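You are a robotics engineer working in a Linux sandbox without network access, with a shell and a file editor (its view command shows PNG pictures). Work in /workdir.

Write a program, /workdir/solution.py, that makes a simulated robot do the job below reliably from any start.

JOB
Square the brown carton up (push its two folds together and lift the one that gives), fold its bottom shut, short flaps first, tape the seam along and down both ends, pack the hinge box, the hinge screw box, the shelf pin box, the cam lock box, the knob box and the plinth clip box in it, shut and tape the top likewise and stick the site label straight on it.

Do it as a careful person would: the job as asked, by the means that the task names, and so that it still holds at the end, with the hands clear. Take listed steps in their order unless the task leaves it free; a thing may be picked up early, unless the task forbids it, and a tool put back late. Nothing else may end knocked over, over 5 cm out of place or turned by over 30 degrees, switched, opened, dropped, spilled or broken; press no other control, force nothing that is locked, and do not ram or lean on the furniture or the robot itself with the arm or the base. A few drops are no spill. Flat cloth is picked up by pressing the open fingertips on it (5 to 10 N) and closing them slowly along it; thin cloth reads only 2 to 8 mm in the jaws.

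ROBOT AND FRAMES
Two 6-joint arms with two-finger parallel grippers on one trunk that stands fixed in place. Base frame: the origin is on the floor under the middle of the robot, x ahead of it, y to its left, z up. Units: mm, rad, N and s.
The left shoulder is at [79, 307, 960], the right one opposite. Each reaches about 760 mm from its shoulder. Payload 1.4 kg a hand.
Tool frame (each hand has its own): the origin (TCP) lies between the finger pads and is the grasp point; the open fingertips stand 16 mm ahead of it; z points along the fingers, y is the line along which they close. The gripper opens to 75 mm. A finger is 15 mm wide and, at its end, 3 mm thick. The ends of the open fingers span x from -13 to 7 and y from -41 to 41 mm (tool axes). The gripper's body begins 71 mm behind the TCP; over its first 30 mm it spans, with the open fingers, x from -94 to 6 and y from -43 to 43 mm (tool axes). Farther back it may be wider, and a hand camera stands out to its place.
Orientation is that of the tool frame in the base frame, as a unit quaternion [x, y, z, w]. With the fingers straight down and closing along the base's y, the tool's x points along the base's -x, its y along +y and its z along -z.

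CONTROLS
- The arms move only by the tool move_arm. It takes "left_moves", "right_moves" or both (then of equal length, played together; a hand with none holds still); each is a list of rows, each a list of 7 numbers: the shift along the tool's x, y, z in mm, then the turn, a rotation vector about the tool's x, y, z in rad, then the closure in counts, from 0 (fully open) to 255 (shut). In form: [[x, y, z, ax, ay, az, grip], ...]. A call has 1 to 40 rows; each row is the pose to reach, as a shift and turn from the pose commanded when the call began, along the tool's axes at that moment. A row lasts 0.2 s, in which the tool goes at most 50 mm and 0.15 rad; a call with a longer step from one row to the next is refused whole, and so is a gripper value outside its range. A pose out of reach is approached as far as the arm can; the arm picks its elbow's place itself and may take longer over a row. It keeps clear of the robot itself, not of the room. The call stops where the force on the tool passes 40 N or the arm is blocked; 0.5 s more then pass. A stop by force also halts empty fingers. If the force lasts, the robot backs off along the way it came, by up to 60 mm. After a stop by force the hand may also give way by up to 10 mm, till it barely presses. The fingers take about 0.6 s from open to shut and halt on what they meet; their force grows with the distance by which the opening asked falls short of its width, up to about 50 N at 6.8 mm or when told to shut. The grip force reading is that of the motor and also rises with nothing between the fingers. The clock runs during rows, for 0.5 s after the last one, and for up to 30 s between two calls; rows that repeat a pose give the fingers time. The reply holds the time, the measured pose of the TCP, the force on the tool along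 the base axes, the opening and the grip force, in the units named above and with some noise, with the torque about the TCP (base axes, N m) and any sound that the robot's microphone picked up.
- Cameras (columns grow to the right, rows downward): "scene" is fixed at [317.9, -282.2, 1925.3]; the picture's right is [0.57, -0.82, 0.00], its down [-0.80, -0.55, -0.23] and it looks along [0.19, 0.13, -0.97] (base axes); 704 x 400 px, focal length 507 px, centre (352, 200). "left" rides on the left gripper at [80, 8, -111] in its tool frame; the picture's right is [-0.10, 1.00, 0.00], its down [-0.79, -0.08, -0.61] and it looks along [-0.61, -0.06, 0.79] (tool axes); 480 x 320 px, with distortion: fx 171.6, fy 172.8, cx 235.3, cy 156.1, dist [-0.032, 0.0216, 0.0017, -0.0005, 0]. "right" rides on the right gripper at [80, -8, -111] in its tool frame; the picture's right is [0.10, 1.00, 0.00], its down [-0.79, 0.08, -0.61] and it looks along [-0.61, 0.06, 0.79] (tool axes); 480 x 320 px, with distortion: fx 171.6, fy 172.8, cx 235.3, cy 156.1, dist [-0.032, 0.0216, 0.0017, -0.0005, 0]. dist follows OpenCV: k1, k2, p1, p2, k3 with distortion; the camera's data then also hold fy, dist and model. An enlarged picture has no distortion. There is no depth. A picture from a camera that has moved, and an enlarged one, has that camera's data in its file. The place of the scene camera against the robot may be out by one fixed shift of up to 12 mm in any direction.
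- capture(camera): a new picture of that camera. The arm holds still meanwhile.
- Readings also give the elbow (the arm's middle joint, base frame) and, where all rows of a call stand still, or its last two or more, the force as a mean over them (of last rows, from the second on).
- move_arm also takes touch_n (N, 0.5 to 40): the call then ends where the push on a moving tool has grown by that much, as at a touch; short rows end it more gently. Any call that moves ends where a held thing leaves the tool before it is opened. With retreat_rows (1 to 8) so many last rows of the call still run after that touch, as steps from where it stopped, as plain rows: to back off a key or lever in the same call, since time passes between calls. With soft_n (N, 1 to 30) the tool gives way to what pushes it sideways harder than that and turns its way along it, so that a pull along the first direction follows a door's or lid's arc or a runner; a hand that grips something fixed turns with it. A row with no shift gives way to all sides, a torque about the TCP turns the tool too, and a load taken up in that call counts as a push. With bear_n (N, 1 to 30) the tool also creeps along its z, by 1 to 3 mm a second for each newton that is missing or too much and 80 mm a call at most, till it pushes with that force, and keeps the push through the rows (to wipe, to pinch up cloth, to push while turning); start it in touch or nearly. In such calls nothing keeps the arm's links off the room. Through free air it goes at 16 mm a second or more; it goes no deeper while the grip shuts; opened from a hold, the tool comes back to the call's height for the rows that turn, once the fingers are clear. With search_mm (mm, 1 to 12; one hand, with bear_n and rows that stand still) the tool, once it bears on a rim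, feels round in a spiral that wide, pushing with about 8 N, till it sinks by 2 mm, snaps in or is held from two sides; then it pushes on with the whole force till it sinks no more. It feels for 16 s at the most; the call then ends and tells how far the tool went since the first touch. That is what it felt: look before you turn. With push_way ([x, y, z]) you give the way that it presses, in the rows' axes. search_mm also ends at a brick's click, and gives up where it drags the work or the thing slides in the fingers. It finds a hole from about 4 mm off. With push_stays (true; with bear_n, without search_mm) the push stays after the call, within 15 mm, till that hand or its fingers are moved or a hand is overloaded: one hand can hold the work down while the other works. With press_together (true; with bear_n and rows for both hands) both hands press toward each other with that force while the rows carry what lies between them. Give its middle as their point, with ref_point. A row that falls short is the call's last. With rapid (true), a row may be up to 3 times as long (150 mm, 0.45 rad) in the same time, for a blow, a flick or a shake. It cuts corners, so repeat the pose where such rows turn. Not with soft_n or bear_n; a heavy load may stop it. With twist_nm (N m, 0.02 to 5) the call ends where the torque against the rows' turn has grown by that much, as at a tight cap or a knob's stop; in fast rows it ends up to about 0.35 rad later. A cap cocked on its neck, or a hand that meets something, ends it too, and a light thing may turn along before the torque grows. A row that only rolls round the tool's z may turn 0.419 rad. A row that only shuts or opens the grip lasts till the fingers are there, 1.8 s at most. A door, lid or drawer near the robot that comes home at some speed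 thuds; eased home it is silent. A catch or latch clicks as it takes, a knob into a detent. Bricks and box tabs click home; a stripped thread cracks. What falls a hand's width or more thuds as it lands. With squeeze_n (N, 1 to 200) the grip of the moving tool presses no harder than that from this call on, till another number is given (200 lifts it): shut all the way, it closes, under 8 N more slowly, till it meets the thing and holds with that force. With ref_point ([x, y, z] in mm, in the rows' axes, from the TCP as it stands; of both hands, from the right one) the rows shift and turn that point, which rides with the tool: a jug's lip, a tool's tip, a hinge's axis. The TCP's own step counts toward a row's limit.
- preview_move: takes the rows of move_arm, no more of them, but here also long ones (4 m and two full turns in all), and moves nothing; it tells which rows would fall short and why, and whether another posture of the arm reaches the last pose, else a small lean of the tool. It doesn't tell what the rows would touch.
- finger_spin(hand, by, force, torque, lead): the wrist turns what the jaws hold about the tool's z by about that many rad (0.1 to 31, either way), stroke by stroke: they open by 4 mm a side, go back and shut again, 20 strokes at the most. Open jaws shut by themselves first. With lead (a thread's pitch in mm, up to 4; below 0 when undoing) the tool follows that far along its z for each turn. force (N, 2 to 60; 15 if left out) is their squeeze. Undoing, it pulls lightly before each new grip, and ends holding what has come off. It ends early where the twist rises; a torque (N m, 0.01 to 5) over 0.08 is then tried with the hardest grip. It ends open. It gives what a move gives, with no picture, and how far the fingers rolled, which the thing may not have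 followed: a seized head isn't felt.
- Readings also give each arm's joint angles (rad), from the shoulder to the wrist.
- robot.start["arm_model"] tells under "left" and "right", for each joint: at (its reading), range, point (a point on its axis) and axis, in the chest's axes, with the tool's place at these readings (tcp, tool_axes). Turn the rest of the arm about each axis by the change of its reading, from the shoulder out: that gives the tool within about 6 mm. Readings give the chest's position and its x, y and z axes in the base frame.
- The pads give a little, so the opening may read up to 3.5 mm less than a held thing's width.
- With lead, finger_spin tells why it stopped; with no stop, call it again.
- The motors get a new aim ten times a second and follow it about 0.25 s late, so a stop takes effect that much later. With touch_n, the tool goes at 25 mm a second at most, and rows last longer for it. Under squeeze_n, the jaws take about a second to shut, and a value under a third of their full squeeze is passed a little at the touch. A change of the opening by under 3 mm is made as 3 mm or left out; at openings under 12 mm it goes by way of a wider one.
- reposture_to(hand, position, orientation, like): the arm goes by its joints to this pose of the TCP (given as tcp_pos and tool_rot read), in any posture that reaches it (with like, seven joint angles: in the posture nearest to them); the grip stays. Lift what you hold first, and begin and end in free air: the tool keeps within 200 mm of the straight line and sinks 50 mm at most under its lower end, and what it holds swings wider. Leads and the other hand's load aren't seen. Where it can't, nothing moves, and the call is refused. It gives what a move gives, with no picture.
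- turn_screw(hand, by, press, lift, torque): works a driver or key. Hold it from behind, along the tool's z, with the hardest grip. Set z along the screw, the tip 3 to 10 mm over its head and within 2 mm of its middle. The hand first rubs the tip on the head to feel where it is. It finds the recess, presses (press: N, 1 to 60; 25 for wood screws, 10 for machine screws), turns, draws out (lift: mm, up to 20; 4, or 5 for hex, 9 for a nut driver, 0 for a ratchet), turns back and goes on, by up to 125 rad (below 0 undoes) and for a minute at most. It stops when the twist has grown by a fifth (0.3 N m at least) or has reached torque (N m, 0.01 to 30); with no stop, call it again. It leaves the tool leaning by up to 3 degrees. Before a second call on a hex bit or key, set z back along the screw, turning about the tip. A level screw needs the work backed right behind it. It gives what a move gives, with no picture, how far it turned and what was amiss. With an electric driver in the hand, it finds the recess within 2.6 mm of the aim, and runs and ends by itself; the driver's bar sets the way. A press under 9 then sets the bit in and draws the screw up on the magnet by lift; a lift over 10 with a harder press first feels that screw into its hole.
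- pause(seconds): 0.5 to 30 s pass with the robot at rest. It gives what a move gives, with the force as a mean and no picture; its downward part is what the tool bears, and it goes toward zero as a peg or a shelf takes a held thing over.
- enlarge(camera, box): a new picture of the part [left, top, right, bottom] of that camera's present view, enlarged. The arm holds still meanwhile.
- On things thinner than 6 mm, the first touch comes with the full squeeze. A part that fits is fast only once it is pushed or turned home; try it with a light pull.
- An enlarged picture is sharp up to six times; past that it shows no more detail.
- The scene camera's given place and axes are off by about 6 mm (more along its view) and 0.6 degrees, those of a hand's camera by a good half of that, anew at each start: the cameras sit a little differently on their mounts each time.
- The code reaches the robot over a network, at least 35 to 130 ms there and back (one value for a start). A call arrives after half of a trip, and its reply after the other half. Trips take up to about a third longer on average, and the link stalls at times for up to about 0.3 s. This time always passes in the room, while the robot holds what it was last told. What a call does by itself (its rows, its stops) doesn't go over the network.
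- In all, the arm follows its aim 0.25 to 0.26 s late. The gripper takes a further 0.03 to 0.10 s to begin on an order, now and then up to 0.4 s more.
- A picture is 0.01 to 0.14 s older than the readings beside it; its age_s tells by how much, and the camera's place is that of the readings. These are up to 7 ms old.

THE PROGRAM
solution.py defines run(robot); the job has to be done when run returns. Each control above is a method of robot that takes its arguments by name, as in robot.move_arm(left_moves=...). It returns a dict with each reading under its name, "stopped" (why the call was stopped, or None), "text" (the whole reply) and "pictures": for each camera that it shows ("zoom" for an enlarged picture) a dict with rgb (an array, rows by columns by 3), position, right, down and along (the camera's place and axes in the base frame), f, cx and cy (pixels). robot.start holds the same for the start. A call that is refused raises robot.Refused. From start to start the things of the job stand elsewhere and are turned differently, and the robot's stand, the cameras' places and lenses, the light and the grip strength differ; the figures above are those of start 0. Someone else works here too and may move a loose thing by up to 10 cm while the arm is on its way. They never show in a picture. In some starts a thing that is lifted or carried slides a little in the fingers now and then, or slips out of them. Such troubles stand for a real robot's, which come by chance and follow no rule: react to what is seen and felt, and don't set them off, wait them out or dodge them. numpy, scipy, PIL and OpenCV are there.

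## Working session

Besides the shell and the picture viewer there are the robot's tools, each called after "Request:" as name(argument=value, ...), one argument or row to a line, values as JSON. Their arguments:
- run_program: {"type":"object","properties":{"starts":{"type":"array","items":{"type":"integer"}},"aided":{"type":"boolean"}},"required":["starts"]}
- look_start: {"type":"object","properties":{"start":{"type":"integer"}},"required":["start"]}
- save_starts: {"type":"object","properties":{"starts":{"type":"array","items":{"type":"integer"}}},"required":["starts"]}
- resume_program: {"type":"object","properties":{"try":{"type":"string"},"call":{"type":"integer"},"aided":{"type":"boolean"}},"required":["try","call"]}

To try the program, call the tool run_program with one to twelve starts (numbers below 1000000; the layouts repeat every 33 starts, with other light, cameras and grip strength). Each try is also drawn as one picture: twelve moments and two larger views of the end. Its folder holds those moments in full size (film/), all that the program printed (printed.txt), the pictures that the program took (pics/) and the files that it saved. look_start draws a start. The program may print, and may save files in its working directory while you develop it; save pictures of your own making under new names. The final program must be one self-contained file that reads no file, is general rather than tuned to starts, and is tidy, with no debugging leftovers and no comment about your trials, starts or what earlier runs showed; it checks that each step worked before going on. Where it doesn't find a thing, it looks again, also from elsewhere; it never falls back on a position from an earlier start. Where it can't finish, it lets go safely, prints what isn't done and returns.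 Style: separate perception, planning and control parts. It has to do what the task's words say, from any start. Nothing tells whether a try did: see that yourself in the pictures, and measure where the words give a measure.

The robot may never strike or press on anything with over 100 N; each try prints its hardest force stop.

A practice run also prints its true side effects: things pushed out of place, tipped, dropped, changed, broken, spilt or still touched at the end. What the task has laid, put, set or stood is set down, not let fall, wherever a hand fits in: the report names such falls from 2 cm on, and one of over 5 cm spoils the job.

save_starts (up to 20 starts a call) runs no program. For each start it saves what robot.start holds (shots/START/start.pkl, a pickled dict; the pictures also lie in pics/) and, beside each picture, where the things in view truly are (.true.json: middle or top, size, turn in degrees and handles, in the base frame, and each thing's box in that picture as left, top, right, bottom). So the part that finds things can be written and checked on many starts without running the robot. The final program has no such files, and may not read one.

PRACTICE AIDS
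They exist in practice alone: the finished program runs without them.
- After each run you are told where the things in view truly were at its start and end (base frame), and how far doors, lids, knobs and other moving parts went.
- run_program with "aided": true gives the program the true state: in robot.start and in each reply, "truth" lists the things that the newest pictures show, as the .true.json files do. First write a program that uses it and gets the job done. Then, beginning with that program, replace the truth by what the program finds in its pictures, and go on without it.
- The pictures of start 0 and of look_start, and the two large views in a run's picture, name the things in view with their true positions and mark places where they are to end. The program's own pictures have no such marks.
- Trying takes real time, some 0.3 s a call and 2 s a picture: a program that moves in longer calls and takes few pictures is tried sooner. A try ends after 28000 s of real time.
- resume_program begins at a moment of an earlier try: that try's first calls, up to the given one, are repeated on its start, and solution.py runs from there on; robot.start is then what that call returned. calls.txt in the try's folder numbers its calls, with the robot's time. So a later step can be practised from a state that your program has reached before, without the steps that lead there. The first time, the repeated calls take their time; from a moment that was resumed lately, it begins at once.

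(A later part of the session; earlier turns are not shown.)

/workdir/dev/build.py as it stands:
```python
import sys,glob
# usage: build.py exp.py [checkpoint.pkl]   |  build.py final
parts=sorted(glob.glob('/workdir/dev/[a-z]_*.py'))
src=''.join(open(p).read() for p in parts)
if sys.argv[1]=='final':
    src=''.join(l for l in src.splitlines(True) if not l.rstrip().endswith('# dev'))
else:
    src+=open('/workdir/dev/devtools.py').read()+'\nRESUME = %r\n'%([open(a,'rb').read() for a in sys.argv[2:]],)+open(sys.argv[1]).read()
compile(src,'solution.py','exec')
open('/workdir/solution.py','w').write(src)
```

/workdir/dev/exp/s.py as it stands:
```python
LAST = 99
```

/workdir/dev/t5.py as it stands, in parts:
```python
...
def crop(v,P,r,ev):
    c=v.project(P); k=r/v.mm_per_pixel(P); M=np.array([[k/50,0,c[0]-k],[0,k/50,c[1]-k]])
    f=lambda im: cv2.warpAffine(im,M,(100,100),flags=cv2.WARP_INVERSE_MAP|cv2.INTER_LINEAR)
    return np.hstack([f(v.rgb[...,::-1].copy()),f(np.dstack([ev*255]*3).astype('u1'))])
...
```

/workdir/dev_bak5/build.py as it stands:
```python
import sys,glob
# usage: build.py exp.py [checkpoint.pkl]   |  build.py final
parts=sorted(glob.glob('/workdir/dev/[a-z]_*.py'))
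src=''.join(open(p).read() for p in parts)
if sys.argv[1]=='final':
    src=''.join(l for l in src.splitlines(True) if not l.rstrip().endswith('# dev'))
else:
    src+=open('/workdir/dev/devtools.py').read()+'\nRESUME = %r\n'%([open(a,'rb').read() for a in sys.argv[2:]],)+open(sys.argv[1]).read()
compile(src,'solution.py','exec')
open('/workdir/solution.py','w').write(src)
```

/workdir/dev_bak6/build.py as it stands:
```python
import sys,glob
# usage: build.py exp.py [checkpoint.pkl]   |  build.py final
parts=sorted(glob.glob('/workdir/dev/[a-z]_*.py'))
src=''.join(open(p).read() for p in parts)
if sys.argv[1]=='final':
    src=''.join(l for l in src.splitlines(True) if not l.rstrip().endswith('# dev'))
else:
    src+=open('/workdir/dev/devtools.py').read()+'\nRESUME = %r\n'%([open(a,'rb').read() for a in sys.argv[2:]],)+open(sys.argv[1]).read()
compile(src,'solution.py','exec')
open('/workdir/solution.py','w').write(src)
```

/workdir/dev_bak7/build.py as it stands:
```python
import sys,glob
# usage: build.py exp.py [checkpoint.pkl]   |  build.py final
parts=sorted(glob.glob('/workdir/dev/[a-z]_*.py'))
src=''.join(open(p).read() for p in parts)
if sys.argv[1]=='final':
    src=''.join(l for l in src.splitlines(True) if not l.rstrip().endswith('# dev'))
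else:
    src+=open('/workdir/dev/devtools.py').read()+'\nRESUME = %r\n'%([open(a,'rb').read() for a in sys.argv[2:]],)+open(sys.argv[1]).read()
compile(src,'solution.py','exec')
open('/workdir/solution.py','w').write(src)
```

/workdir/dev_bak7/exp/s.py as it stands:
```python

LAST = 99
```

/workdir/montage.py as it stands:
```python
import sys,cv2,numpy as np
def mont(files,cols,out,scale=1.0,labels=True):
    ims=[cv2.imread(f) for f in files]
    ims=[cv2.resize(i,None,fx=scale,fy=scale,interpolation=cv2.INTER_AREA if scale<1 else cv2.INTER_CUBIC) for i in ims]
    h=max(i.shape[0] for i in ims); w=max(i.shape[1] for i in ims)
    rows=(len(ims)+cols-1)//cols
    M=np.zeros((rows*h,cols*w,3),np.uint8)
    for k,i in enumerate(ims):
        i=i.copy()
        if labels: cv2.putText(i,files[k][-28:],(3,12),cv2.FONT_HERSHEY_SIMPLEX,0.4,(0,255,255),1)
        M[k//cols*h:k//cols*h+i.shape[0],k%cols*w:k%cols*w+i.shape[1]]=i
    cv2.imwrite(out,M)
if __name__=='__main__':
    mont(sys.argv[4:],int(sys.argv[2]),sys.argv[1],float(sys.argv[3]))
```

Request:
resume_program(
  try="102_start28",
  call=597,
  aided=true,
)

```text
start 28: the program ran to its end; ended at 1049 s after 51 calls; force stops 0; side effects: none; picture: runs/108_start28/film.png
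truly, at the start (base frame, mm): brown carton middle [395.0, -220.0, 742.0], turned -90.0 degrees; hinge box middle [290.0, 158.0, 758.0], turned -22.0 degrees; brown carton inside top [350.0, -220.0, 828.0], turned -90.0 degrees; hinge screw box middle [227.0, 48.0, 756.0], turned -4.0 degrees; shelf pin box middle [282.0, -38.0, 754.0], turned -89.0 degrees; cam lock box middle [382.0, 217.0, 757.0], turned 86.0 degrees; knob box middle [392.0, 41.0, 759.0], turned -92.0 degrees; plinth clip box middle [371.0, -59.0, 757.0], turned 106.0 degrees; site label middle [515.0, 25.0, 815.0], turned -90.0 degrees; brown carton left bottom flap middle [305.0, -185.0, 749.0], turned to 0.0 degrees (shut 90.0, open 0.0); brown carton front bottom flap middle [301.0, -220.0, 742.0], turned to 0.0 degrees (shut 90.0, open 0.0); label feeder middle [541.0, 25.0, 777.0], turned -90.0 degrees; brown carton left wall middle [395.0, -185.0, 749.0], turned to 2.0 degrees (shut 90.0, open 0.0); brown carton back bottom flap middle [301.0, -390.0, 752.0], turned to 0.0 degrees (shut 90.0, open 0.0); brown carton back wall middle [395.0, -390.0, 752.0], turned to 178.0 degrees (shut 90.0, open 0.0); brown carton left top flap middle [485.0, -185.0, 749.0], turned to 0.0 degrees (shut 90.0, open 0.0)
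truly, at the end (base frame, mm): brown carton middle [567.0, -306.0, 792.0], turned -67.0 degrees; hinge box middle [485.0, -414.0, 765.0], turned -159.0 degrees; brown carton inside top [487.0, -340.0, 748.0], turned -67.0 degrees; hinge screw box middle [548.0, -397.0, 763.0], turned -157.0 degrees; shelf pin box middle [455.0, -347.0, 759.0], turned -154.0 degrees; cam lock box middle [512.0, -328.0, 764.0], turned 26.0 degrees; knob box middle [462.0, -355.0, 799.0], turned -158.0 degrees; plinth clip box middle [518.0, -345.0, 798.0], turned 25.0 degrees; site label middle [456.0, -358.0, 845.0], turned -157.0 degrees
truly, parts that move: brown carton left bottom flap turns from 90 (shut) to 0 (open) degrees: 0 at the start, 0 to 147.9 on the way, 89.7 at the end; brown carton front bottom flap turns from 90 (shut) to 0 (open) degrees: 0 at the start, -1.5 to 90.3 on the way, 90 at the end; brown carton left wall turns from 90 (shut) to 0 (open) degrees: 2 at the start, 2 to 135 on the way, 90.2 at the end; brown carton back bottom flap turns from 90 (shut) to 0 (open) degrees: 0 at the start, -4.7 to 90.3 on the way, 90 at the end; brown carton back wall turns from 90 (shut) to 0 (open) degrees: 178 at the start, 45 to 178 on the way, 89.8 at the end; brown carton left top flap turns from 90 (shut) to 0 (open) degrees: 0 at the start, -1.4 to 157 on the way, 90 at the end; brown carton front top flap turns from 90 (shut) to 0 (open) degrees: 0 at the start, -9.8 to 90.3 on the way, 90.2 at the end; brown carton back top flap turns from 90 (shut) to 0 (open) degrees: 0 at the start, -2 to 90.3 on the way, 90.2 at the end
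The carton is packed, taped and labelled.
```

```bash
cd /workdir/dev; cat ../runs/108_start28/log.txt | cut -c1-200; python3 build.py exp/s.py; ls ../runs | awk -F'_start' '$1>=85{printf "%s:%s(%s) ", $1,$2,$2%33}'
```

```text
plan LabelGrasp(25) 1.00
[601]  saw site label by sl [0.63, 0.82] at 510,28/0 moved 0,0/-0.0
[604] lifted | l tip 472,22,921 lag 1,1,-1 push -1,0,0 g0.4
plan LabelLaying(25) 1.00
[607]  saw carton by sl [0.26, 0.79] at 482,-338/24 moved -1,-1/0.4 spread 90 flaps 90,90,87,86
[608]  saw site label by s [0.39, 1.0] at 461,-369/-66 moved 5,2/-0.1
[609] laid | l tip 430,-324,869 lag 2,0,6 push 1,-1,-1 g0.4
    truth: carton 567,-307,792 yaw -67.0 tilt 90, btf 90, bw 90, ftf 90, ltf 90, lw 90, rtf 90
== checkpoint 20 call 612 t974 -> smooth
[614]  saw site label by sl [0.7, 0.79] at 452,-355/-67 moved 4,-2/-0.5
plan Dab(80 90) 1.00
[620]  saw carton by srl [0.25, 0.88] at 483,-337/23 moved 0,1/-0.9 spread 91 flaps 90,90,87,87
[628]  saw carton by srl [0.31, 0.78] at 484,-339/23 moved 1,-2/0.1 spread 90 flaps 90,90,89,87
[631]  saw site label by srl [0.72, 0.81] at 452,-355/-67 moved 0,0/0.1
   label -35,-2,2 0.42 {'name': 'site label', 'centre': [456.0, -358.0, 845.0], 'size': [76.0, 114.0, 0.0], 'yaw': -157.0, 'tilt': 0, 'foot_top_z': [844.0, 845.0]}
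== checkpoint 21 call 632 t1026 -> return_gun
plan GunCarry(75 0) 1.00
[636]  saw tape gun by srl [0.45, 0.85] at 382,-612/39 moved 1,0/0.1
[639] lifted | r tip 351,-663,771 lag -7,2,-17 push 0,0,1 g21.8
[645]  saw tape gun by srl [0.46, 0.91] at 419,-611/3 moved 3,-3/-0.4
== checkpoint 22 call 646 t1040
085:12(12) 085:13(13) 085:15(15) 085:16(16) 085:17(17) 085:18(18) 085:19(19) 085:35(2) 086:17(17) 086:18(18) 086:33(0) 086:36(3) 086:37(4) 086:38(5) 086:41(8) 086:42(9) 087:17(17) 088:33(0) 089:20(20) 089:21(21) 089:22(22) 089:23(23) 090:21(21) 090:22(22) 091:34(1) 091:35(2) 091:39(6) 091:40(7) 091:43(10) 091:44(11) 091:45(12) 091:46(13) 091:47(14) 091:48(15) 091:49(16) 091:54(21) 092:43(10) 093:43(10) 094:43(10) 095:43(10) 096:43(10) 097:43(10) 098:39(6) 098:44(11) 098:47(14) 098:48(15) 098:50(17) 098:51(18) 098:52(19) 098:53(20) 099:24(24) 099:25(25) 099:26(26) 099:27(27) 099:28(28) 099:29(29) 099:30(30) 099:31(31) 100:22(22) 100:23(23) 100:24(24) 100:25(25) 100:26(26) 100:27(27) 100:28(28) 100:29(29) 101:28(28) 101:31(31) 102:25(25) 102:28(28) 102:31(31) 102:6(6) 103:25(25) 104:25(25) 105:25(25) 106:25(25) 107:32(32) 107:55(22) 107:56(23) 107:57(24) 107:58(25) 107:61(28) 107:64(31) 107:80(14) 108:28(28) 
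```

Request:
run_program(
  starts=[61,36,45,33,34,37,41,42],
  aided=true,
)

```text
start 61: the program ran to its end; ended at 1058 s after 641 calls; force stops 0; side effects: none; picture: runs/109_start61/film.png
truly, at the start (base frame, mm): hinge box middle [290.0, 158.0, 758.0], turned -22.0 degrees; brown carton inside top [350.0, -220.0, 828.0], turned -90.0 degrees; hinge screw box middle [227.0, 48.0, 756.0], turned -4.0 degrees; shelf pin box middle [282.0, -38.0, 754.0], turned -89.0 degrees; cam lock box middle [382.0, 217.0, 757.0], turned 86.0 degrees; knob box middle [392.0, 41.0, 759.0], turned -92.0 degrees; plinth clip box middle [371.0, -59.0, 757.0], turned 106.0 degrees; site label middle [515.0, 25.0, 815.0], turned -90.0 degrees; brown carton left bottom flap middle [305.0, -185.0, 749.0], turned to 0.0 degrees (shut 90.0, open 0.0); brown carton front bottom flap middle [301.0, -220.0, 742.0], turned to 0.0 degrees (shut 90.0, open 0.0); brown carton left wall middle [395.0, -185.0, 749.0], turned to 2.0 degrees (shut 90.0, open 0.0); brown carton back bottom flap middle [301.0, -390.0, 752.0], turned to 0.0 degrees (shut 90.0, open 0.0); brown carton back wall middle [395.0, -390.0, 752.0], turned to 178.0 degrees (shut 90.0, open 0.0); brown carton left top flap middle [485.0, -185.0, 749.0], turned to 0.0 degrees (shut 90.0, open 0.0); brown carton front top flap middle [489.0, -220.0, 742.0], turned to 0.0 degrees (shut 90.0, open 0.0); brown carton right bottom flap middle [305.0, -425.0, 745.0], turned to -0.0 degrees (shut 90.0, open 0.0)
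truly, at the end (base frame, mm): hinge box middle [500.0, -405.0, 765.0], turned -157.0 degrees; brown carton inside top [496.0, -329.0, 748.0], turned -66.0 degrees; hinge screw box middle [529.0, -329.0, 800.0], turned -155.0 degrees; shelf pin box middle [563.0, -389.0, 761.0], turned -156.0 degrees; cam lock box middle [463.0, -334.0, 762.0], turned 25.0 degrees; knob box middle [528.0, -320.0, 764.0], turned -156.0 degrees; plinth clip box middle [476.0, -347.0, 799.0], turned 23.0 degrees; site label middle [461.0, -346.0, 845.0], turned -158.0 degrees
truly, parts that move: brown carton left bottom flap turns from 90 (shut) to 0 (open) degrees: 0 at the start, 0 to 158.7 on the way, 89.7 at the end; brown carton front bottom flap turns from 90 (shut) to 0 (open) degrees: 0 at the start, -1.9 to 90.3 on the way, 90 at the end; brown carton left wall turns from 90 (shut) to 0 (open) degrees: 2 at the start, 2 to 135 on the way, 90.6 at the end; brown carton back bottom flap turns from 90 (shut) to 0 (open) degrees: 0 at the start, -4.6 to 90.3 on the way, 90 at the end; brown carton back wall turns from 90 (shut) to 0 (open) degrees: 178 at the start, 45 to 178 on the way, 89.4 at the end; brown carton left top flap turns from 90 (shut) to 0 (open) degrees: 0 at the start, -1.3 to 154 on the way, 89.9 at the end; brown carton front top flap turns from 90 (shut) to 0 (open) degrees: 0 at the start, -1.6 to 90.3 on the way, 90.2 at the end; brown carton right bottom flap turns from 90 (shut) to 0 (open) degrees: -0 at the start, -0 to 168.3 on the way, 89.7 at the end
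Trying again, since the hinge box is not where it was.
The carton is packed, taped and labelled.

start 36: the program ran to its end; ended at 958 s after 620 calls; force stops 0; side effects: none; picture: runs/109_start36/film.png
truly, at the start (base frame, mm): brown carton middle [518.0, -265.0, 742.0], turned -86.0 degrees; hinge box middle [443.0, 200.0, 758.0], turned -129.0 degrees; brown carton inside top [473.0, -268.0, 828.0], turned -86.0 degrees; hinge screw box middle [398.0, 26.0, 756.0], turned -151.0 degrees; shelf pin box middle [428.0, -93.0, 754.0], turned -96.0 degrees; cam lock box middle [556.0, 168.0, 757.0], turned -64.0 degrees; knob box middle [546.0, 57.0, 759.0], turned -117.0 degrees; plinth clip box middle [525.0, -75.0, 757.0], turned -117.0 degrees; site label middle [726.0, -72.0, 815.0], turned -62.0 degrees; brown carton front bottom flap middle [424.0, -271.0, 742.0], turned to 0.0 degrees (shut 90.0, open 0.0); brown carton left bottom flap middle [426.0, -236.0, 749.0], turned to 0.0 degrees (shut 90.0, open 0.0); brown carton back bottom flap middle [436.0, -441.0, 752.0], turned to 0.0 degrees (shut 90.0, open 0.0); brown carton left wall middle [516.0, -230.0, 749.0], turned to 2.0 degrees (shut 90.0, open 0.0); brown carton back wall middle [529.0, -434.0, 752.0], turned to 178.0 degrees (shut 90.0, open 0.0); brown carton left top flap middle [605.0, -224.0, 749.0], turned to 0.0 degrees (shut 90.0, open 0.0); brown carton front top flap middle [611.0, -259.0, 742.0], turned to 0.0 degrees (shut 90.0, open 0.0)
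truly, at the end (base frame, mm): brown carton middle [565.0, -266.0, 792.0], turned -66.0 degrees; hinge box middle [487.0, -378.0, 765.0], turned -157.0 degrees; hinge screw box middle [550.0, -356.0, 763.0], turned 23.0 degrees; shelf pin box middle [458.0, -307.0, 759.0], turned -153.0 degrees; cam lock box middle [513.0, -287.0, 762.0], turned -154.0 degrees; knob box middle [464.0, -320.0, 799.0], turned -157.0 degrees; plinth clip box middle [518.0, -306.0, 797.0], turned -153.0 degrees; site label middle [449.0, -313.0, 845.0], turned 25.0 degrees
truly, parts that move: brown carton front bottom flap turns from 90 (shut) to 0 (open) degrees: 0 at the start, -1.5 to 90.3 on the way, 90 at the end; brown carton left bottom flap turns from 90 (shut) to 0 (open) degrees: 0 at the start, 0 to 154.7 on the way, 89.7 at the end; brown carton back bottom flap turns from 90 (shut) to 0 (open) degrees: 0 at the start, -1.9 to 90.3 on the way, 90 at the end; brown carton left wall turns from 90 (shut) to 0 (open) degrees: 2 at the start, 2 to 135 on the way, 90.5 at the end; brown carton back wall turns from 90 (shut) to 0 (open) degrees: 178 at the start, 45 to 178 on the way, 89.5 at the end; brown carton left top flap turns from 90 (shut) to 0 (open) degrees: 0 at the start, -1.5 to 155.9 on the way, 89.9 at the end; brown carton front top flap turns from 90 (shut) to 0 (open) degrees: 0 at the start, -2.7 to 90.3 on the way, 90.2 at the end; brown carton back top flap turns from 90 (shut) to 0 (open) degrees: 0 at the start, 0 to 90.3 on the way, 90.2 at the end
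The carton is packed, taped and labelled.

start 45: the program ran to its end; ended at 1023 s after 657 calls; force stops 0; side effects: none; picture: runs/109_start45/film.png
truly, at the start (base frame, mm): brown carton middle [507.0, -183.0, 742.0], turned -64.0 degrees; hinge box middle [573.0, 121.0, 758.0], turned 58.0 degrees; brown carton inside top [467.0, -203.0, 828.0], turned -64.0 degrees; hinge screw box middle [445.0, 152.0, 756.0], turned 109.0 degrees; shelf pin box middle [409.0, 41.0, 754.0], turned -112.0 degrees; cam lock box middle [467.0, 262.0, 757.0], turned -78.0 degrees; knob box middle [531.0, 6.0, 759.0], turned 102.0 degrees; plinth clip box middle [650.0, 257.0, 757.0], turned 68.0 degrees; site label middle [727.0, -18.0, 815.0], turned -58.0 degrees; brown carton left bottom flap middle [411.0, -191.0, 749.0], turned to 0.0 degrees (shut 90.0, open 0.0); brown carton front bottom flap middle [423.0, -225.0, 742.0], turned to 0.0 degrees (shut 90.0, open 0.0); brown carton left wall middle [492.0, -152.0, 749.0], turned to 2.0 degrees (shut 90.0, open 0.0); brown carton left top flap middle [572.0, -112.0, 749.0], turned to 0.0 degrees (shut 90.0, open 0.0); brown carton back bottom flap middle [498.0, -377.0, 752.0], turned to 0.0 degrees (shut 90.0, open 0.0); brown carton front top flap middle [591.0, -142.0, 742.0], turned to 0.0 degrees (shut 90.0, open 0.0); brown carton back wall middle [582.0, -335.0, 752.0], turned to 178.0 degrees (shut 90.0, open 0.0)
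truly, at the end (base frame, mm): brown carton middle [557.0, -275.0, 792.0], turned -67.0 degrees; hinge box middle [477.0, -387.0, 765.0], turned 22.0 degrees; brown carton inside top [477.0, -309.0, 748.0], turned -67.0 degrees; hinge screw box middle [541.0, -367.0, 763.0], turned 24.0 degrees; shelf pin box middle [448.0, -317.0, 757.0], turned -155.0 degrees; cam lock box middle [503.0, -297.0, 762.0], turned -155.0 degrees; knob box middle [454.0, -327.0, 797.0], turned 20.0 degrees; plinth clip box middle [509.0, -317.0, 797.0], turned 25.0 degrees; site label middle [438.0, -320.0, 845.0], turned 24.0 degrees
truly, parts that move: brown carton left bottom flap turns from 90 (shut) to 0 (open) degrees: 0 at the start, 0 to 164.2 on the way, 89.7 at the end; brown carton front bottom flap turns from 90 (shut) to 0 (open) degrees: 0 at the start, -1.8 to 90.3 on the way, 90 at the end; brown carton left wall turns from 90 (shut) to 0 (open) degrees: 2 at the start, 2 to 135 on the way, 89.5 at the end; brown carton left top flap turns from 90 (shut) to 0 (open) degrees: 0 at the start, -1.5 to 162.6 on the way, 89.9 at the end; brown carton back bottom flap turns from 90 (shut) to 0 (open) degrees: 0 at the start, -2.2 to 90.3 on the way, 90 at the end; brown carton front top flap turns from 90 (shut) to 0 (open) degrees: 0 at the start, -1.6 to 90.3 on the way, 90.2 at the end; brown carton back wall turns from 90 (shut) to 0 (open) degrees: 178 at the start, 45 to 178 on the way, 90.5 at the end; brown carton right bottom flap turns from 90 (shut) to 0 (open) degrees: -0 at the start, -0 to 167.4 on the way, 89.9 at the end
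The carton is packed, taped and labelled.

start 33: the program ran to its end; ended at 989 s after 626 calls; force stops 0; side effects: none; picture: runs/109_start33/film.png
truly, at the start (base frame, mm): hinge box middle [407.0, 112.0, 758.0], turned -112.0 degrees; brown carton inside top [500.0, -270.0, 828.0], turned -90.0 degrees; hinge screw box middle [386.0, -28.0, 756.0], turned 164.0 degrees; shelf pin box middle [461.0, -96.0, 754.0], turned -159.0 degrees; cam lock box middle [628.0, 78.0, 757.0], turned -86.0 degrees; knob box middle [531.0, 67.0, 759.0], turned -2.0 degrees; plinth clip box middle [542.0, -88.0, 757.0], turned -89.0 degrees; site label middle [665.0, -25.0, 815.0], turned -90.0 degrees; brown carton left bottom flap middle [455.0, -235.0, 749.0], turned to 0.0 degrees (shut 90.0, open 0.0); brown carton front bottom flap middle [451.0, -270.0, 742.0], turned to 0.0 degrees (shut 90.0, open 0.0); brown carton left wall middle [545.0, -235.0, 749.0], turned to 2.0 degrees (shut 90.0, open 0.0); brown carton back bottom flap middle [451.0, -440.0, 752.0], turned to 0.0 degrees (shut 90.0, open 0.0); brown carton back wall middle [545.0, -440.0, 752.0], turned to 178.0 degrees (shut 90.0, open 0.0); brown carton left top flap middle [635.0, -235.0, 749.0], turned to 0.0 degrees (shut 90.0, open 0.0); brown carton front top flap middle [639.0, -270.0, 742.0], turned to 0.0 degrees (shut 90.0, open 0.0)
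truly, at the end (base frame, mm): hinge box middle [467.0, -383.0, 765.0], turned -157.0 degrees; hinge screw box middle [532.0, -366.0, 763.0], turned 23.0 degrees; shelf pin box middle [439.0, -315.0, 759.0], turned -155.0 degrees; knob box middle [443.0, -325.0, 799.0], turned -157.0 degrees; plinth clip box middle [500.0, -314.0, 797.0], turned -155.0 degrees; site label middle [435.0, -329.0, 845.0], turned -156.0 degrees
truly, parts that move: brown carton left bottom flap turns from 90 (shut) to 0 (open) degrees: 0 at the start, 0 to 164.6 on the way, 89.7 at the end; brown carton front bottom flap turns from 90 (shut) to 0 (open) degrees: 0 at the start, -1.5 to 90.3 on the way, 90 at the end; brown carton left wall turns from 90 (shut) to 0 (open) degrees: 2 at the start, 2 to 135 on the way, 89.4 at the end; brown carton back bottom flap turns from 90 (shut) to 0 (open) degrees: 0 at the start, -2.8 to 90.3 on the way, 90 at the end; brown carton back wall turns from 90 (shut) to 0 (open) degrees: 178 at the start, 45 to 178 on the way, 90.6 at the end; brown carton left top flap turns from 90 (shut) to 0 (open) degrees: 0 at the start, -1.5 to 162.3 on the way, 90 at the end; brown carton front top flap turns from 90 (shut) to 0 (open) degrees: 0 at the start, -2 to 90.3 on the way, 90.2 at the end; brown carton back top flap turns from 90 (shut) to 0 (open) degrees: 0 at the start, 0 to 90.3 on the way, 90.2 at the end
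The carton is packed, taped and labelled.

start 34: the program ran to its end; ended at 1043 s after 642 calls; force stops 0; side effects: none; picture: runs/109_start34/film.png
truly, at the start (base frame, mm): brown carton middle [385.0, -95.0, 742.0], turned -93.0 degrees; hinge box middle [336.0, 270.0, 758.0], turned -89.0 degrees; brown carton inside top [340.0, -92.0, 828.0], turned -93.0 degrees; hinge screw box middle [264.0, 112.0, 756.0], turned 108.0 degrees; shelf pin box middle [404.0, 91.0, 754.0], turned -110.0 degrees; cam lock box middle [299.0, 385.0, 757.0], turned -45.0 degrees; knob box middle [438.0, 190.0, 759.0], turned 79.0 degrees; plinth clip box middle [453.0, 321.0, 757.0], turned -178.0 degrees; site label middle [574.0, 140.0, 815.0], turned -70.0 degrees; brown carton left bottom flap middle [297.0, -55.0, 749.0], turned to 0.0 degrees (shut 90.0, open 0.0); brown carton front bottom flap middle [291.0, -90.0, 742.0], turned to 0.0 degrees (shut 90.0, open 0.0); brown carton left wall middle [387.0, -60.0, 749.0], turned to 2.0 degrees (shut 90.0, open 0.0); brown carton back bottom flap middle [282.0, -260.0, 752.0], turned to 0.0 degrees (shut 90.0, open 0.0); brown carton left top flap middle [476.0, -64.0, 749.0], turned to 0.0 degrees (shut 90.0, open 0.0); brown carton back wall middle [376.0, -264.0, 752.0], turned to 178.0 degrees (shut 90.0, open 0.0); brown carton front top flap middle [479.0, -99.0, 742.0], turned to 0.0 degrees (shut 90.0, open 0.0)
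truly, at the end (base frame, mm): brown carton middle [592.0, -239.0, 792.0], turned -70.0 degrees; hinge box middle [505.0, -346.0, 765.0], turned -159.0 degrees; brown carton inside top [511.0, -269.0, 748.0], turned -70.0 degrees; hinge screw box middle [568.0, -330.0, 763.0], turned 21.0 degrees; shelf pin box middle [482.0, -275.0, 759.0], turned 22.0 degrees; cam lock box middle [537.0, -258.0, 762.0], turned -159.0 degrees; knob box middle [485.0, -286.0, 799.0], turned 21.0 degrees; plinth clip box middle [542.0, -275.0, 797.0], turned 21.0 degrees; site label middle [477.0, -288.0, 845.0], turned -159.0 degrees
truly, parts that move: brown carton left bottom flap turns from 90 (shut) to 0 (open) degrees: 0 at the start, 0 to 154.9 on the way, 89.7 at the end; brown carton front bottom flap turns from 90 (shut) to 0 (open) degrees: 0 at the start, -1.5 to 90.3 on the way, 90 at the end; brown carton left wall turns from 90 (shut) to 0 (open) degrees: 2 at the start, 2 to 135 on the way, 89.4 at the end; brown carton back bottom flap turns from 90 (shut) to 0 (open) degrees: 0 at the start, -3.7 to 90.4 on the way, 90 at the end; brown carton left top flap turns from 90 (shut) to 0 (open) degrees: 0 at the start, -1.5 to 163.9 on the way, 90 at the end; brown carton back wall turns from 90 (shut) to 0 (open) degrees: 178 at the start, 45 to 178 on the way, 90.6 at the end; brown carton front top flap turns from 90 (shut) to 0 (open) degrees: 0 at the start, -1.8 to 90.3 on the way, 90.2 at the end; brown carton back top flap turns from 90 (shut) to 0 (open) degrees: 0 at the start, -0.1 to 90.3 on the way, 90.2 at the end
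The carton is packed, taped and labelled.

start 37: the program ran to its end; ended at 969 s after 627 calls; force stops 0; side effects: none; picture: runs/109_start37/film.png
truly, at the start (base frame, mm): brown carton middle [477.0, -218.0, 742.0], turned -90.0 degrees; hinge box middle [575.0, 232.0, 758.0], turned 59.0 degrees; brown carton inside top [432.0, -218.0, 828.0], turned -90.0 degrees; hinge screw box middle [467.0, 20.0, 756.0], turned 159.0 degrees; shelf pin box middle [348.0, 40.0, 754.0], turned 98.0 degrees; cam lock box middle [464.0, 226.0, 757.0], turned 9.0 degrees; knob box middle [354.0, 206.0, 759.0], turned 80.0 degrees; plinth clip box middle [454.0, 121.0, 757.0], turned -38.0 degrees; site label middle [616.0, 72.0, 815.0], turned -103.0 degrees; brown carton left bottom flap middle [387.0, -183.0, 749.0], turned to 0.0 degrees (shut 90.0, open 0.0); brown carton front bottom flap middle [383.0, -218.0, 742.0], turned to 0.0 degrees (shut 90.0, open 0.0); brown carton left wall middle [477.0, -183.0, 749.0], turned to 2.0 degrees (shut 90.0, open 0.0); brown carton back bottom flap middle [383.0, -388.0, 752.0], turned to 0.0 degrees (shut 90.0, open 0.0); brown carton back wall middle [477.0, -388.0, 752.0], turned to 178.0 degrees (shut 90.0, open 0.0); brown carton left top flap middle [567.0, -183.0, 749.0], turned to 0.0 degrees (shut 90.0, open 0.0); brown carton front top flap middle [570.0, -218.0, 742.0], turned to 0.0 degrees (shut 90.0, open 0.0)
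truly, at the end (base frame, mm): brown carton middle [559.0, -251.0, 792.0], turned -66.0 degrees; hinge screw box middle [544.0, -341.0, 763.0], turned 23.0 degrees; shelf pin box middle [453.0, -294.0, 759.0], turned 26.0 degrees; cam lock box middle [507.0, -273.0, 762.0], turned -154.0 degrees; knob box middle [458.0, -301.0, 799.0], turned 23.0 degrees; plinth clip box middle [512.0, -291.0, 797.0], turned -154.0 degrees; site label middle [446.0, -306.0, 845.0], turned -156.0 degrees
truly, parts that move: brown carton left bottom flap turns from 90 (shut) to 0 (open) degrees: 0 at the start, 0 to 163.9 on the way, 89.7 at the end; brown carton front bottom flap turns from 90 (shut) to 0 (open) degrees: 0 at the start, -1.5 to 90.3 on the way, 90 at the end; brown carton left wall turns from 90 (shut) to 0 (open) degrees: 2 at the start, 2 to 135 on the way, 89.7 at the end; brown carton back bottom flap turns from 90 (shut) to 0 (open) degrees: 0 at the start, -5.2 to 90.3 on the way, 90 at the end; brown carton back wall turns from 90 (shut) to 0 (open) degrees: 178 at the start, 45 to 178 on the way, 90.3 at the end; brown carton left top flap turns from 90 (shut) to 0 (open) degrees: 0 at the start, -1.4 to 161.8 on the way, 89.9 at the end; brown carton front top flap turns from 90 (shut) to 0 (open) degrees: 0 at the start, -1.5 to 90.3 on the way, 90.2 at the end; brown carton back top flap turns from 90 (shut) to 0 (open) degrees: 0 at the start, -0.1 to 90.3 on the way, 90.2 at the end
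Trying again, since the fingers did not close on the knob box as they should.
The carton is packed, taped and labelled.

start 41: the program ran to its end; ended at 1027 s after 638 calls; force stops 0; side effects: none; picture: runs/109_start41/film.png
truly, at the start (base frame, mm): brown carton middle [458.0, -141.0, 742.0], turned -69.0 degrees; hinge box middle [373.0, 278.0, 758.0], turned 46.0 degrees; brown carton inside top [417.0, -157.0, 828.0], turned -69.0 degrees; hinge screw box middle [375.0, 152.0, 756.0], turned 43.0 degrees; shelf pin box middle [346.0, 41.0, 754.0], turned -177.0 degrees; cam lock box middle [499.0, 262.0, 757.0], turned 135.0 degrees; knob box middle [540.0, 157.0, 759.0], turned -104.0 degrees; plinth clip box middle [502.0, 60.0, 757.0], turned -76.0 degrees; site label middle [648.0, 104.0, 815.0], turned -82.0 degrees; brown carton left bottom flap middle [362.0, -140.0, 749.0], turned to 0.0 degrees (shut 90.0, open 0.0); brown carton front bottom flap middle [371.0, -175.0, 742.0], turned to 0.0 degrees (shut 90.0, open 0.0); brown carton left wall middle [446.0, -108.0, 749.0], turned to 2.0 degrees (shut 90.0, open 0.0); brown carton left top flap middle [530.0, -76.0, 749.0], turned to 0.0 degrees (shut 90.0, open 0.0); brown carton front top flap middle [546.0, -108.0, 742.0], turned to 0.0 degrees (shut 90.0, open 0.0); brown carton back bottom flap middle [431.0, -333.0, 752.0], turned to 0.0 degrees (shut 90.0, open 0.0); brown carton back wall middle [519.0, -300.0, 752.0], turned to 178.0 degrees (shut 90.0, open 0.0)
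truly, at the end (base frame, mm): brown carton middle [579.0, -285.0, 792.0], turned -68.0 degrees; hinge box middle [495.0, -393.0, 765.0], turned 20.0 degrees; brown carton inside top [499.0, -317.0, 748.0], turned -68.0 degrees; hinge screw box middle [559.0, -380.0, 763.0], turned 20.0 degrees; shelf pin box middle [469.0, -324.0, 757.0], turned 23.0 degrees; knob box middle [473.0, -335.0, 798.0], turned -160.0 degrees; plinth clip box middle [529.0, -324.0, 798.0], turned -156.0 degrees; site label middle [467.0, -333.0, 845.0], turned -159.0 degrees
truly, parts that move: brown carton left bottom flap turns from 90 (shut) to 0 (open) degrees: 0 at the start, 0 to 158.1 on the way, 89.7 at the end; brown carton front bottom flap turns from 90 (shut) to 0 (open) degrees: 0 at the start, -3 to 90.3 on the way, 90 at the end; brown carton left wall turns from 90 (shut) to 0 (open) degrees: 2 at the start, 2 to 135 on the way, 89.8 at the end; brown carton left top flap turns from 90 (shut) to 0 (open) degrees: 0 at the start, -1.5 to 165.9 on the way, 89.9 at the end; brown carton front top flap turns from 90 (shut) to 0 (open) degrees: 0 at the start, -1.6 to 90.3 on the way, 90.2 at the end; brown carton back bottom flap turns from 90 (shut) to 0 (open) degrees: 0 at the start, -3.3 to 90.3 on the way, 90 at the end; brown carton back wall turns from 90 (shut) to 0 (open) degrees: 178 at the start, 45 to 178 on the way, 90.2 at the end; brown carton back top flap turns from 90 (shut) to 0 (open) degrees: 0 at the start, -0.3 to 90.3 on the way, 90.2 at the end
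The carton is packed, taped and labelled.

start 42: the program ran to its end; ended at 1075 s after 661 calls; force stops 0; side effects: none; picture: runs/109_start42/film.png
truly, at the start (base frame, mm): brown carton middle [442.0, -228.0, 742.0], turned -89.0 degrees; hinge box middle [271.0, 116.0, 758.0], turned -73.0 degrees; brown carton inside top [397.0, -228.0, 828.0], turned -89.0 degrees; hinge screw box middle [285.0, -12.0, 756.0], turned -115.0 degrees; shelf pin box middle [494.0, 142.0, 754.0], turned -174.0 degrees; cam lock box middle [344.0, 218.0, 757.0], turned 39.0 degrees; knob box middle [385.0, 34.0, 759.0], turned -104.0 degrees; plinth clip box middle [427.0, -55.0, 757.0], turned 93.0 degrees; site label middle [541.0, 4.0, 815.0], turned -92.0 degrees; brown carton left bottom flap middle [351.0, -194.0, 749.0], turned to 0.0 degrees (shut 90.0, open 0.0); brown carton front bottom flap middle [348.0, -229.0, 742.0], turned to 0.0 degrees (shut 90.0, open 0.0); brown carton left wall middle [441.0, -192.0, 749.0], turned to 2.0 degrees (shut 90.0, open 0.0); brown carton back bottom flap middle [351.0, -399.0, 752.0], turned to 0.0 degrees (shut 90.0, open 0.0); brown carton left top flap middle [531.0, -191.0, 749.0], turned to 0.0 degrees (shut 90.0, open 0.0); brown carton front top flap middle [536.0, -226.0, 742.0], turned to 0.0 degrees (shut 90.0, open 0.0); brown carton back wall middle [445.0, -397.0, 752.0], turned to 178.0 degrees (shut 90.0, open 0.0)
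truly, at the end (base frame, mm): brown carton middle [544.0, -267.0, 792.0], turned -66.0 degrees; hinge box middle [465.0, -380.0, 765.0], turned 24.0 degrees; hinge screw box middle [527.0, -359.0, 763.0], turned -156.0 degrees; shelf pin box middle [437.0, -310.0, 759.0], turned -155.0 degrees; cam lock box middle [491.0, -289.0, 762.0], turned 25.0 degrees; knob box middle [441.0, -322.0, 799.0], turned -159.0 degrees; plinth clip box middle [495.0, -305.0, 797.0], turned 24.0 degrees; site label middle [432.0, -321.0, 845.0], turned -156.0 degrees
truly, parts that move: brown carton left bottom flap turns from 90 (shut) to 0 (open) degrees: 0 at the start, 0 to 153.1 on the way, 89.7 at the end; brown carton front bottom flap turns from 90 (shut) to 0 (open) degrees: 0 at the start, -2.5 to 90.3 on the way, 90 at the end; brown carton left wall turns from 90 (shut) to 0 (open) degrees: 2 at the start, 2 to 135 on the way, 89.4 at the end; brown carton back bottom flap turns from 90 (shut) to 0 (open) degrees: 0 at the start, -4.3 to 90.3 on the way, 90 at the end; brown carton left top flap turns from 90 (shut) to 0 (open) degrees: 0 at the start, -1.7 to 159.8 on the way, 89.9 at the end; brown carton front top flap turns from 90 (shut) to 0 (open) degrees: 0 at the start, -2 to 90.3 on the way, 90.2 at the end; brown carton back wall turns from 90 (shut) to 0 (open) degrees: 178 at the start, 45 to 178 on the way, 90.6 at the end; brown carton back top flap turns from 90 (shut) to 0 (open) degrees: 0 at the start, 0 to 90.3 on the way, 90.2 at the end
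The carton is packed, taped and labelled.
```

```bash
cd /workdir/runs; for s in 61 36 45 33 34 37 41 42; do echo "== $s"; grep -A3 "plan LabelLaying" 109_start$s/log.txt | grep "saw site"; grep "   label " 109_start$s/log.txt | cut -c1-40; done; grep -B8 -A8 TROUBLE 109_start37/log.txt | cut -c1-160; python3 - <<'E'
from PIL import Image
ims=[Image.open(f'/workdir/runs/109_start{s}/film.png').crop((0,610,640,990)) for s in (61,36,45,33,34,37,41,42)]
W,H=ims[0].size
m=Image.new('RGB',(W*3,H*3))
for i,im in enumerate(ims): m.paste(im,((i%3)*W,(i//3)*H))
m.save('/tmp/m.png')
E
```

```text
== 61
[596]  saw site label by s [0.16, 0.49, np.float64(3.6)] at 470,-352/-67 moved 7,6/-1.2
[597]  saw site label by s [0.26, 0.47, np.float64(3.8)] at 470,-352/-67 moved 7,5/-1.0
   label -41,-2,2 0.44 {'name': 'site la
== 36
[580]  saw site label by sl [0.35, 0.7] at 427,-287/114 moved -5,8/0.3
   label -38,5,2 0.55 {'name': 'site lab
== 45
[612]  saw site label by sl [0.0, 0.0, np.float64(30.0)] at 433,-288/112 moved 0,0/0.0
[614]  saw site label by sl [0.19, 0.0, np.float64(30.0)] at 499,-147/64 moved 66,141/-48.0
   label -41,6,2 1.29 {'name': 'site lab
== 33
[586]  saw site label by s [0.41, 1.0] at 443,-341/-67 moved 3,1/-0.3
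   label -38,-4,2 0.38 {'name': 'site la
== 34
[601]  saw site label by s [0.37, 1.0] at 481,-295/-69 moved 3,5/-0.8
   label -38,-4,2 0.55 {'name': 'site la
== 37
[587]  saw site label by s [0.35, 1.0] at 460,-321/-66 moved 2,-2/-0.0
   label -39,-2,2 0.02 {'name': 'site la
== 41
[598]  saw site label by s [0.41, 1.0] at 477,-347/-68 moved 6,0/0.2
   label -36,-2,2 0.09 {'name': 'site la
== 42
[621]  saw site label by s [0.39, 1.0] at 439,-337/-66 moved 4,1/-0.5
   label -38,-3,2 0.55 {'name': 'site la
[371]  saw knob box by sl [0.51, 1.0] at 356,210/170 moved -1,2/0.0
[371]  saw knob box by sl [0.47, 0.54] at 356,207/171 moved -1,-2/0.4
[374] lifted | l tip 354,211,818 lag -2,1,-5 push 0,0,2 g45.2
[379]  saw knob box by sl [0.48, 1.0] at 391,-1/-0 moved 1,-1/-0.2
[379]  saw knob box by sl [0.44, 0.69] at 392,-5/0 moved 2,-5/0.3
plan BoxGrasp(84 20 0) 1.00
[384]  saw knob box by srl [0.42, 0.69] at 390,4/1 moved -1,5/0.9
[384]  saw knob box by srl [0.39, 0.56] at 393,10/0 moved 1,11/0.3
TROUBLE 387 the fingers did not close on the knob box as they should
    truth: carton 559,-250,792 yaw -66.0 tilt 90, bbf 90, fbf 90, lbf 90, lw 88
[394]  saw knob box by srl [-0.05, 0.02, np.float64(2.6)] at 398,9/10 moved 8,6/8.9
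[394]  saw knob box by srl [-0.09, 0.03, np.float64(3.9)] at 398,15/10 moved 7,11/8.9
[397]  saw knob box by srl [0.41, 0.89] at 386,69/-2 moved -4,66/-2.7
[397]  saw knob box by srl [0.39, 0.63] at 386,67/-4 moved -4,63/-4.4
plan BoxGrasp(84 20 0) 1.00
[402]  saw knob box by srl [0.42, 0.89] at 386,69/-1 moved 0,0/0.7
[402]  saw knob box by srl [0.4, 0.73] at 385,73/1 moved -1,4/2.7
```

View /tmp/m.png

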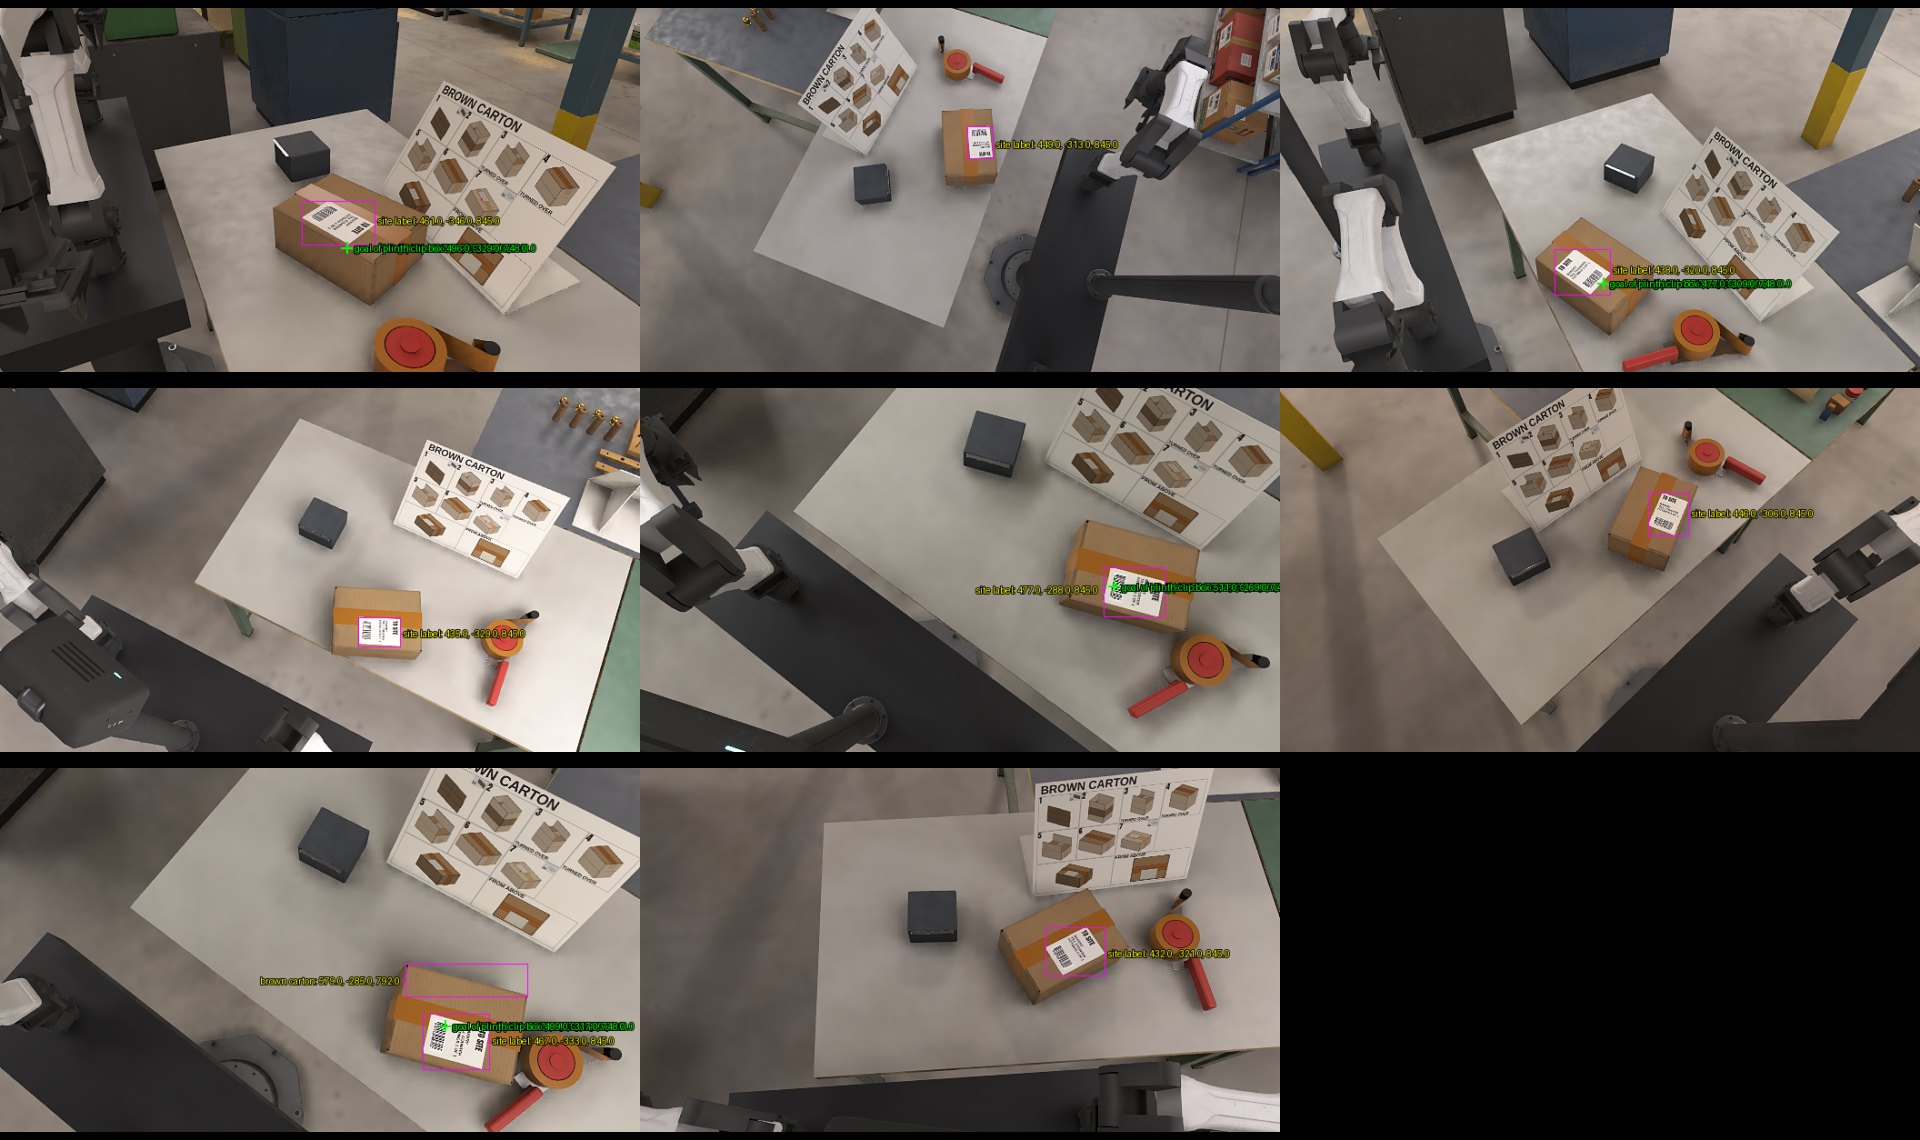

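```bash
cd /workdir/runs; for s in 61 45; do echo "== $s"; grep -A12 "plan LabelLaying" 109_start$s/log.txt | cut -c1-150; done; python3 ../montage.py /tmp/m.png 2 0.7 109_start45/saw_061[2-9].jpg 109_start45/saw_062[0-2].jpg 109_start61/saw_059[6-9].jpg 109_start61/saw_060[0-3].jpg 2>&1 | tail -1; ls 109_start45/saw_06[12]*.jpg 109_start61/saw_0[56][90]*.jpg
```

```text
== 61
plan LabelLaying(25) 1.00
[595]  saw carton by sl [0.21, 0.78] at 489,-325/24 moved -2,0/-0.3 spread 90 flaps 90,90,90,88
[596]  saw site label by s [0.16, 0.49, np.float64(3.6)] at 470,-352/-67 moved 7,6/-1.2
[597]  saw site label by s [0.26, 0.47, np.float64(3.8)] at 470,-352/-67 moved 7,5/-1.0
[601]  saw site label by sr [0.33, 0.85] at 467,-358/-66 moved 4,0/-0.3
[602] laid | l tip 436,-312,871 lag 1,-1,7 push 1,-2,-1 g0.4
    truth: carton 576,-294,792 yaw -66.0 tilt 90, bbf 90, btf 90, bw 89, ftf 90, lbf 90, ltf 90, lw 91
== checkpoint 20 call 605 t982 -> smooth
[608]  saw site label by srl [0.71, 1.0] at 456,-341/-67 moved 1,-2/-0.9
plan Dab(80 90) 1.00
[614]  saw carton by srl [0.23, 0.82] at 491,-323/24 moved 2,2/0.0 spread 90 flaps 90,90,90,89
[622]  saw carton by srl [0.26, 0.79] at 492,-324/24 moved 1,-1/-0.3 spread 90 flaps 90,90,91,88
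[625]  saw site label by srl [0.63, 0.9] at 455,-343/-67 moved -1,-1/0.2
== 45
plan LabelLaying(45) 1.00
[610]  saw carton by srl [0.24, 0.85] at 482,-311/22 moved 4,-7/-0.5 spread 90 flaps 90,90,89,89
[612]  saw site label by sl [0.0, 0.0, np.float64(30.0)] at 433,-288/112 moved 0,0/0.0
[614]  saw site label by sl [0.19, 0.0, np.float64(30.0)] at 499,-147/64 moved 66,141/-48.0
[617]  saw site label by sl [0.3, 0.85, np.float64(2.8)] at 419,-270/114 moved -14,18/1.5
[618] laid | r tip 466,-358,870 lag -1,1,3 push 1,0,-1 g0.2
    truth: carton 557,-275,792 yaw -67.0 tilt 90, bbf 90, btf 90, bw 90, ftf 90, ltf 90, rtf 90, rw 90
== checkpoint 20 call 621 t950 -> smooth
[624]  saw site label by srl [0.64, 0.99] at 443,-321/113 moved -4,4/1.0
plan Dab(80 90) 1.00
[630]  saw carton by srl [0.21, 0.89] at 482,-310/23 moved 0,1/0.2 spread 91 flaps 90,90,88,90
[638]  saw carton by srl [0.25, 0.86] at 482,-311/23 moved 1,-1/0.0 spread 92 flaps 90,90,89,90
[641]  saw site label by srl [0.73, 1.0] at 442,-322/114 moved -1,0/0.5

109_start45/saw_0610.jpg
109_start45/saw_0612.jpg
109_start45/saw_0614.jpg
109_start45/saw_0617.jpg
109_start45/saw_0624.jpg
109_start61/saw_0505.jpg
109_start61/saw_0595.jpg
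109_start61/saw_0596.jpg
109_start61/saw_0597.jpg
109_start61/saw_0601.jpg
109_start61/saw_0608.jpg
```

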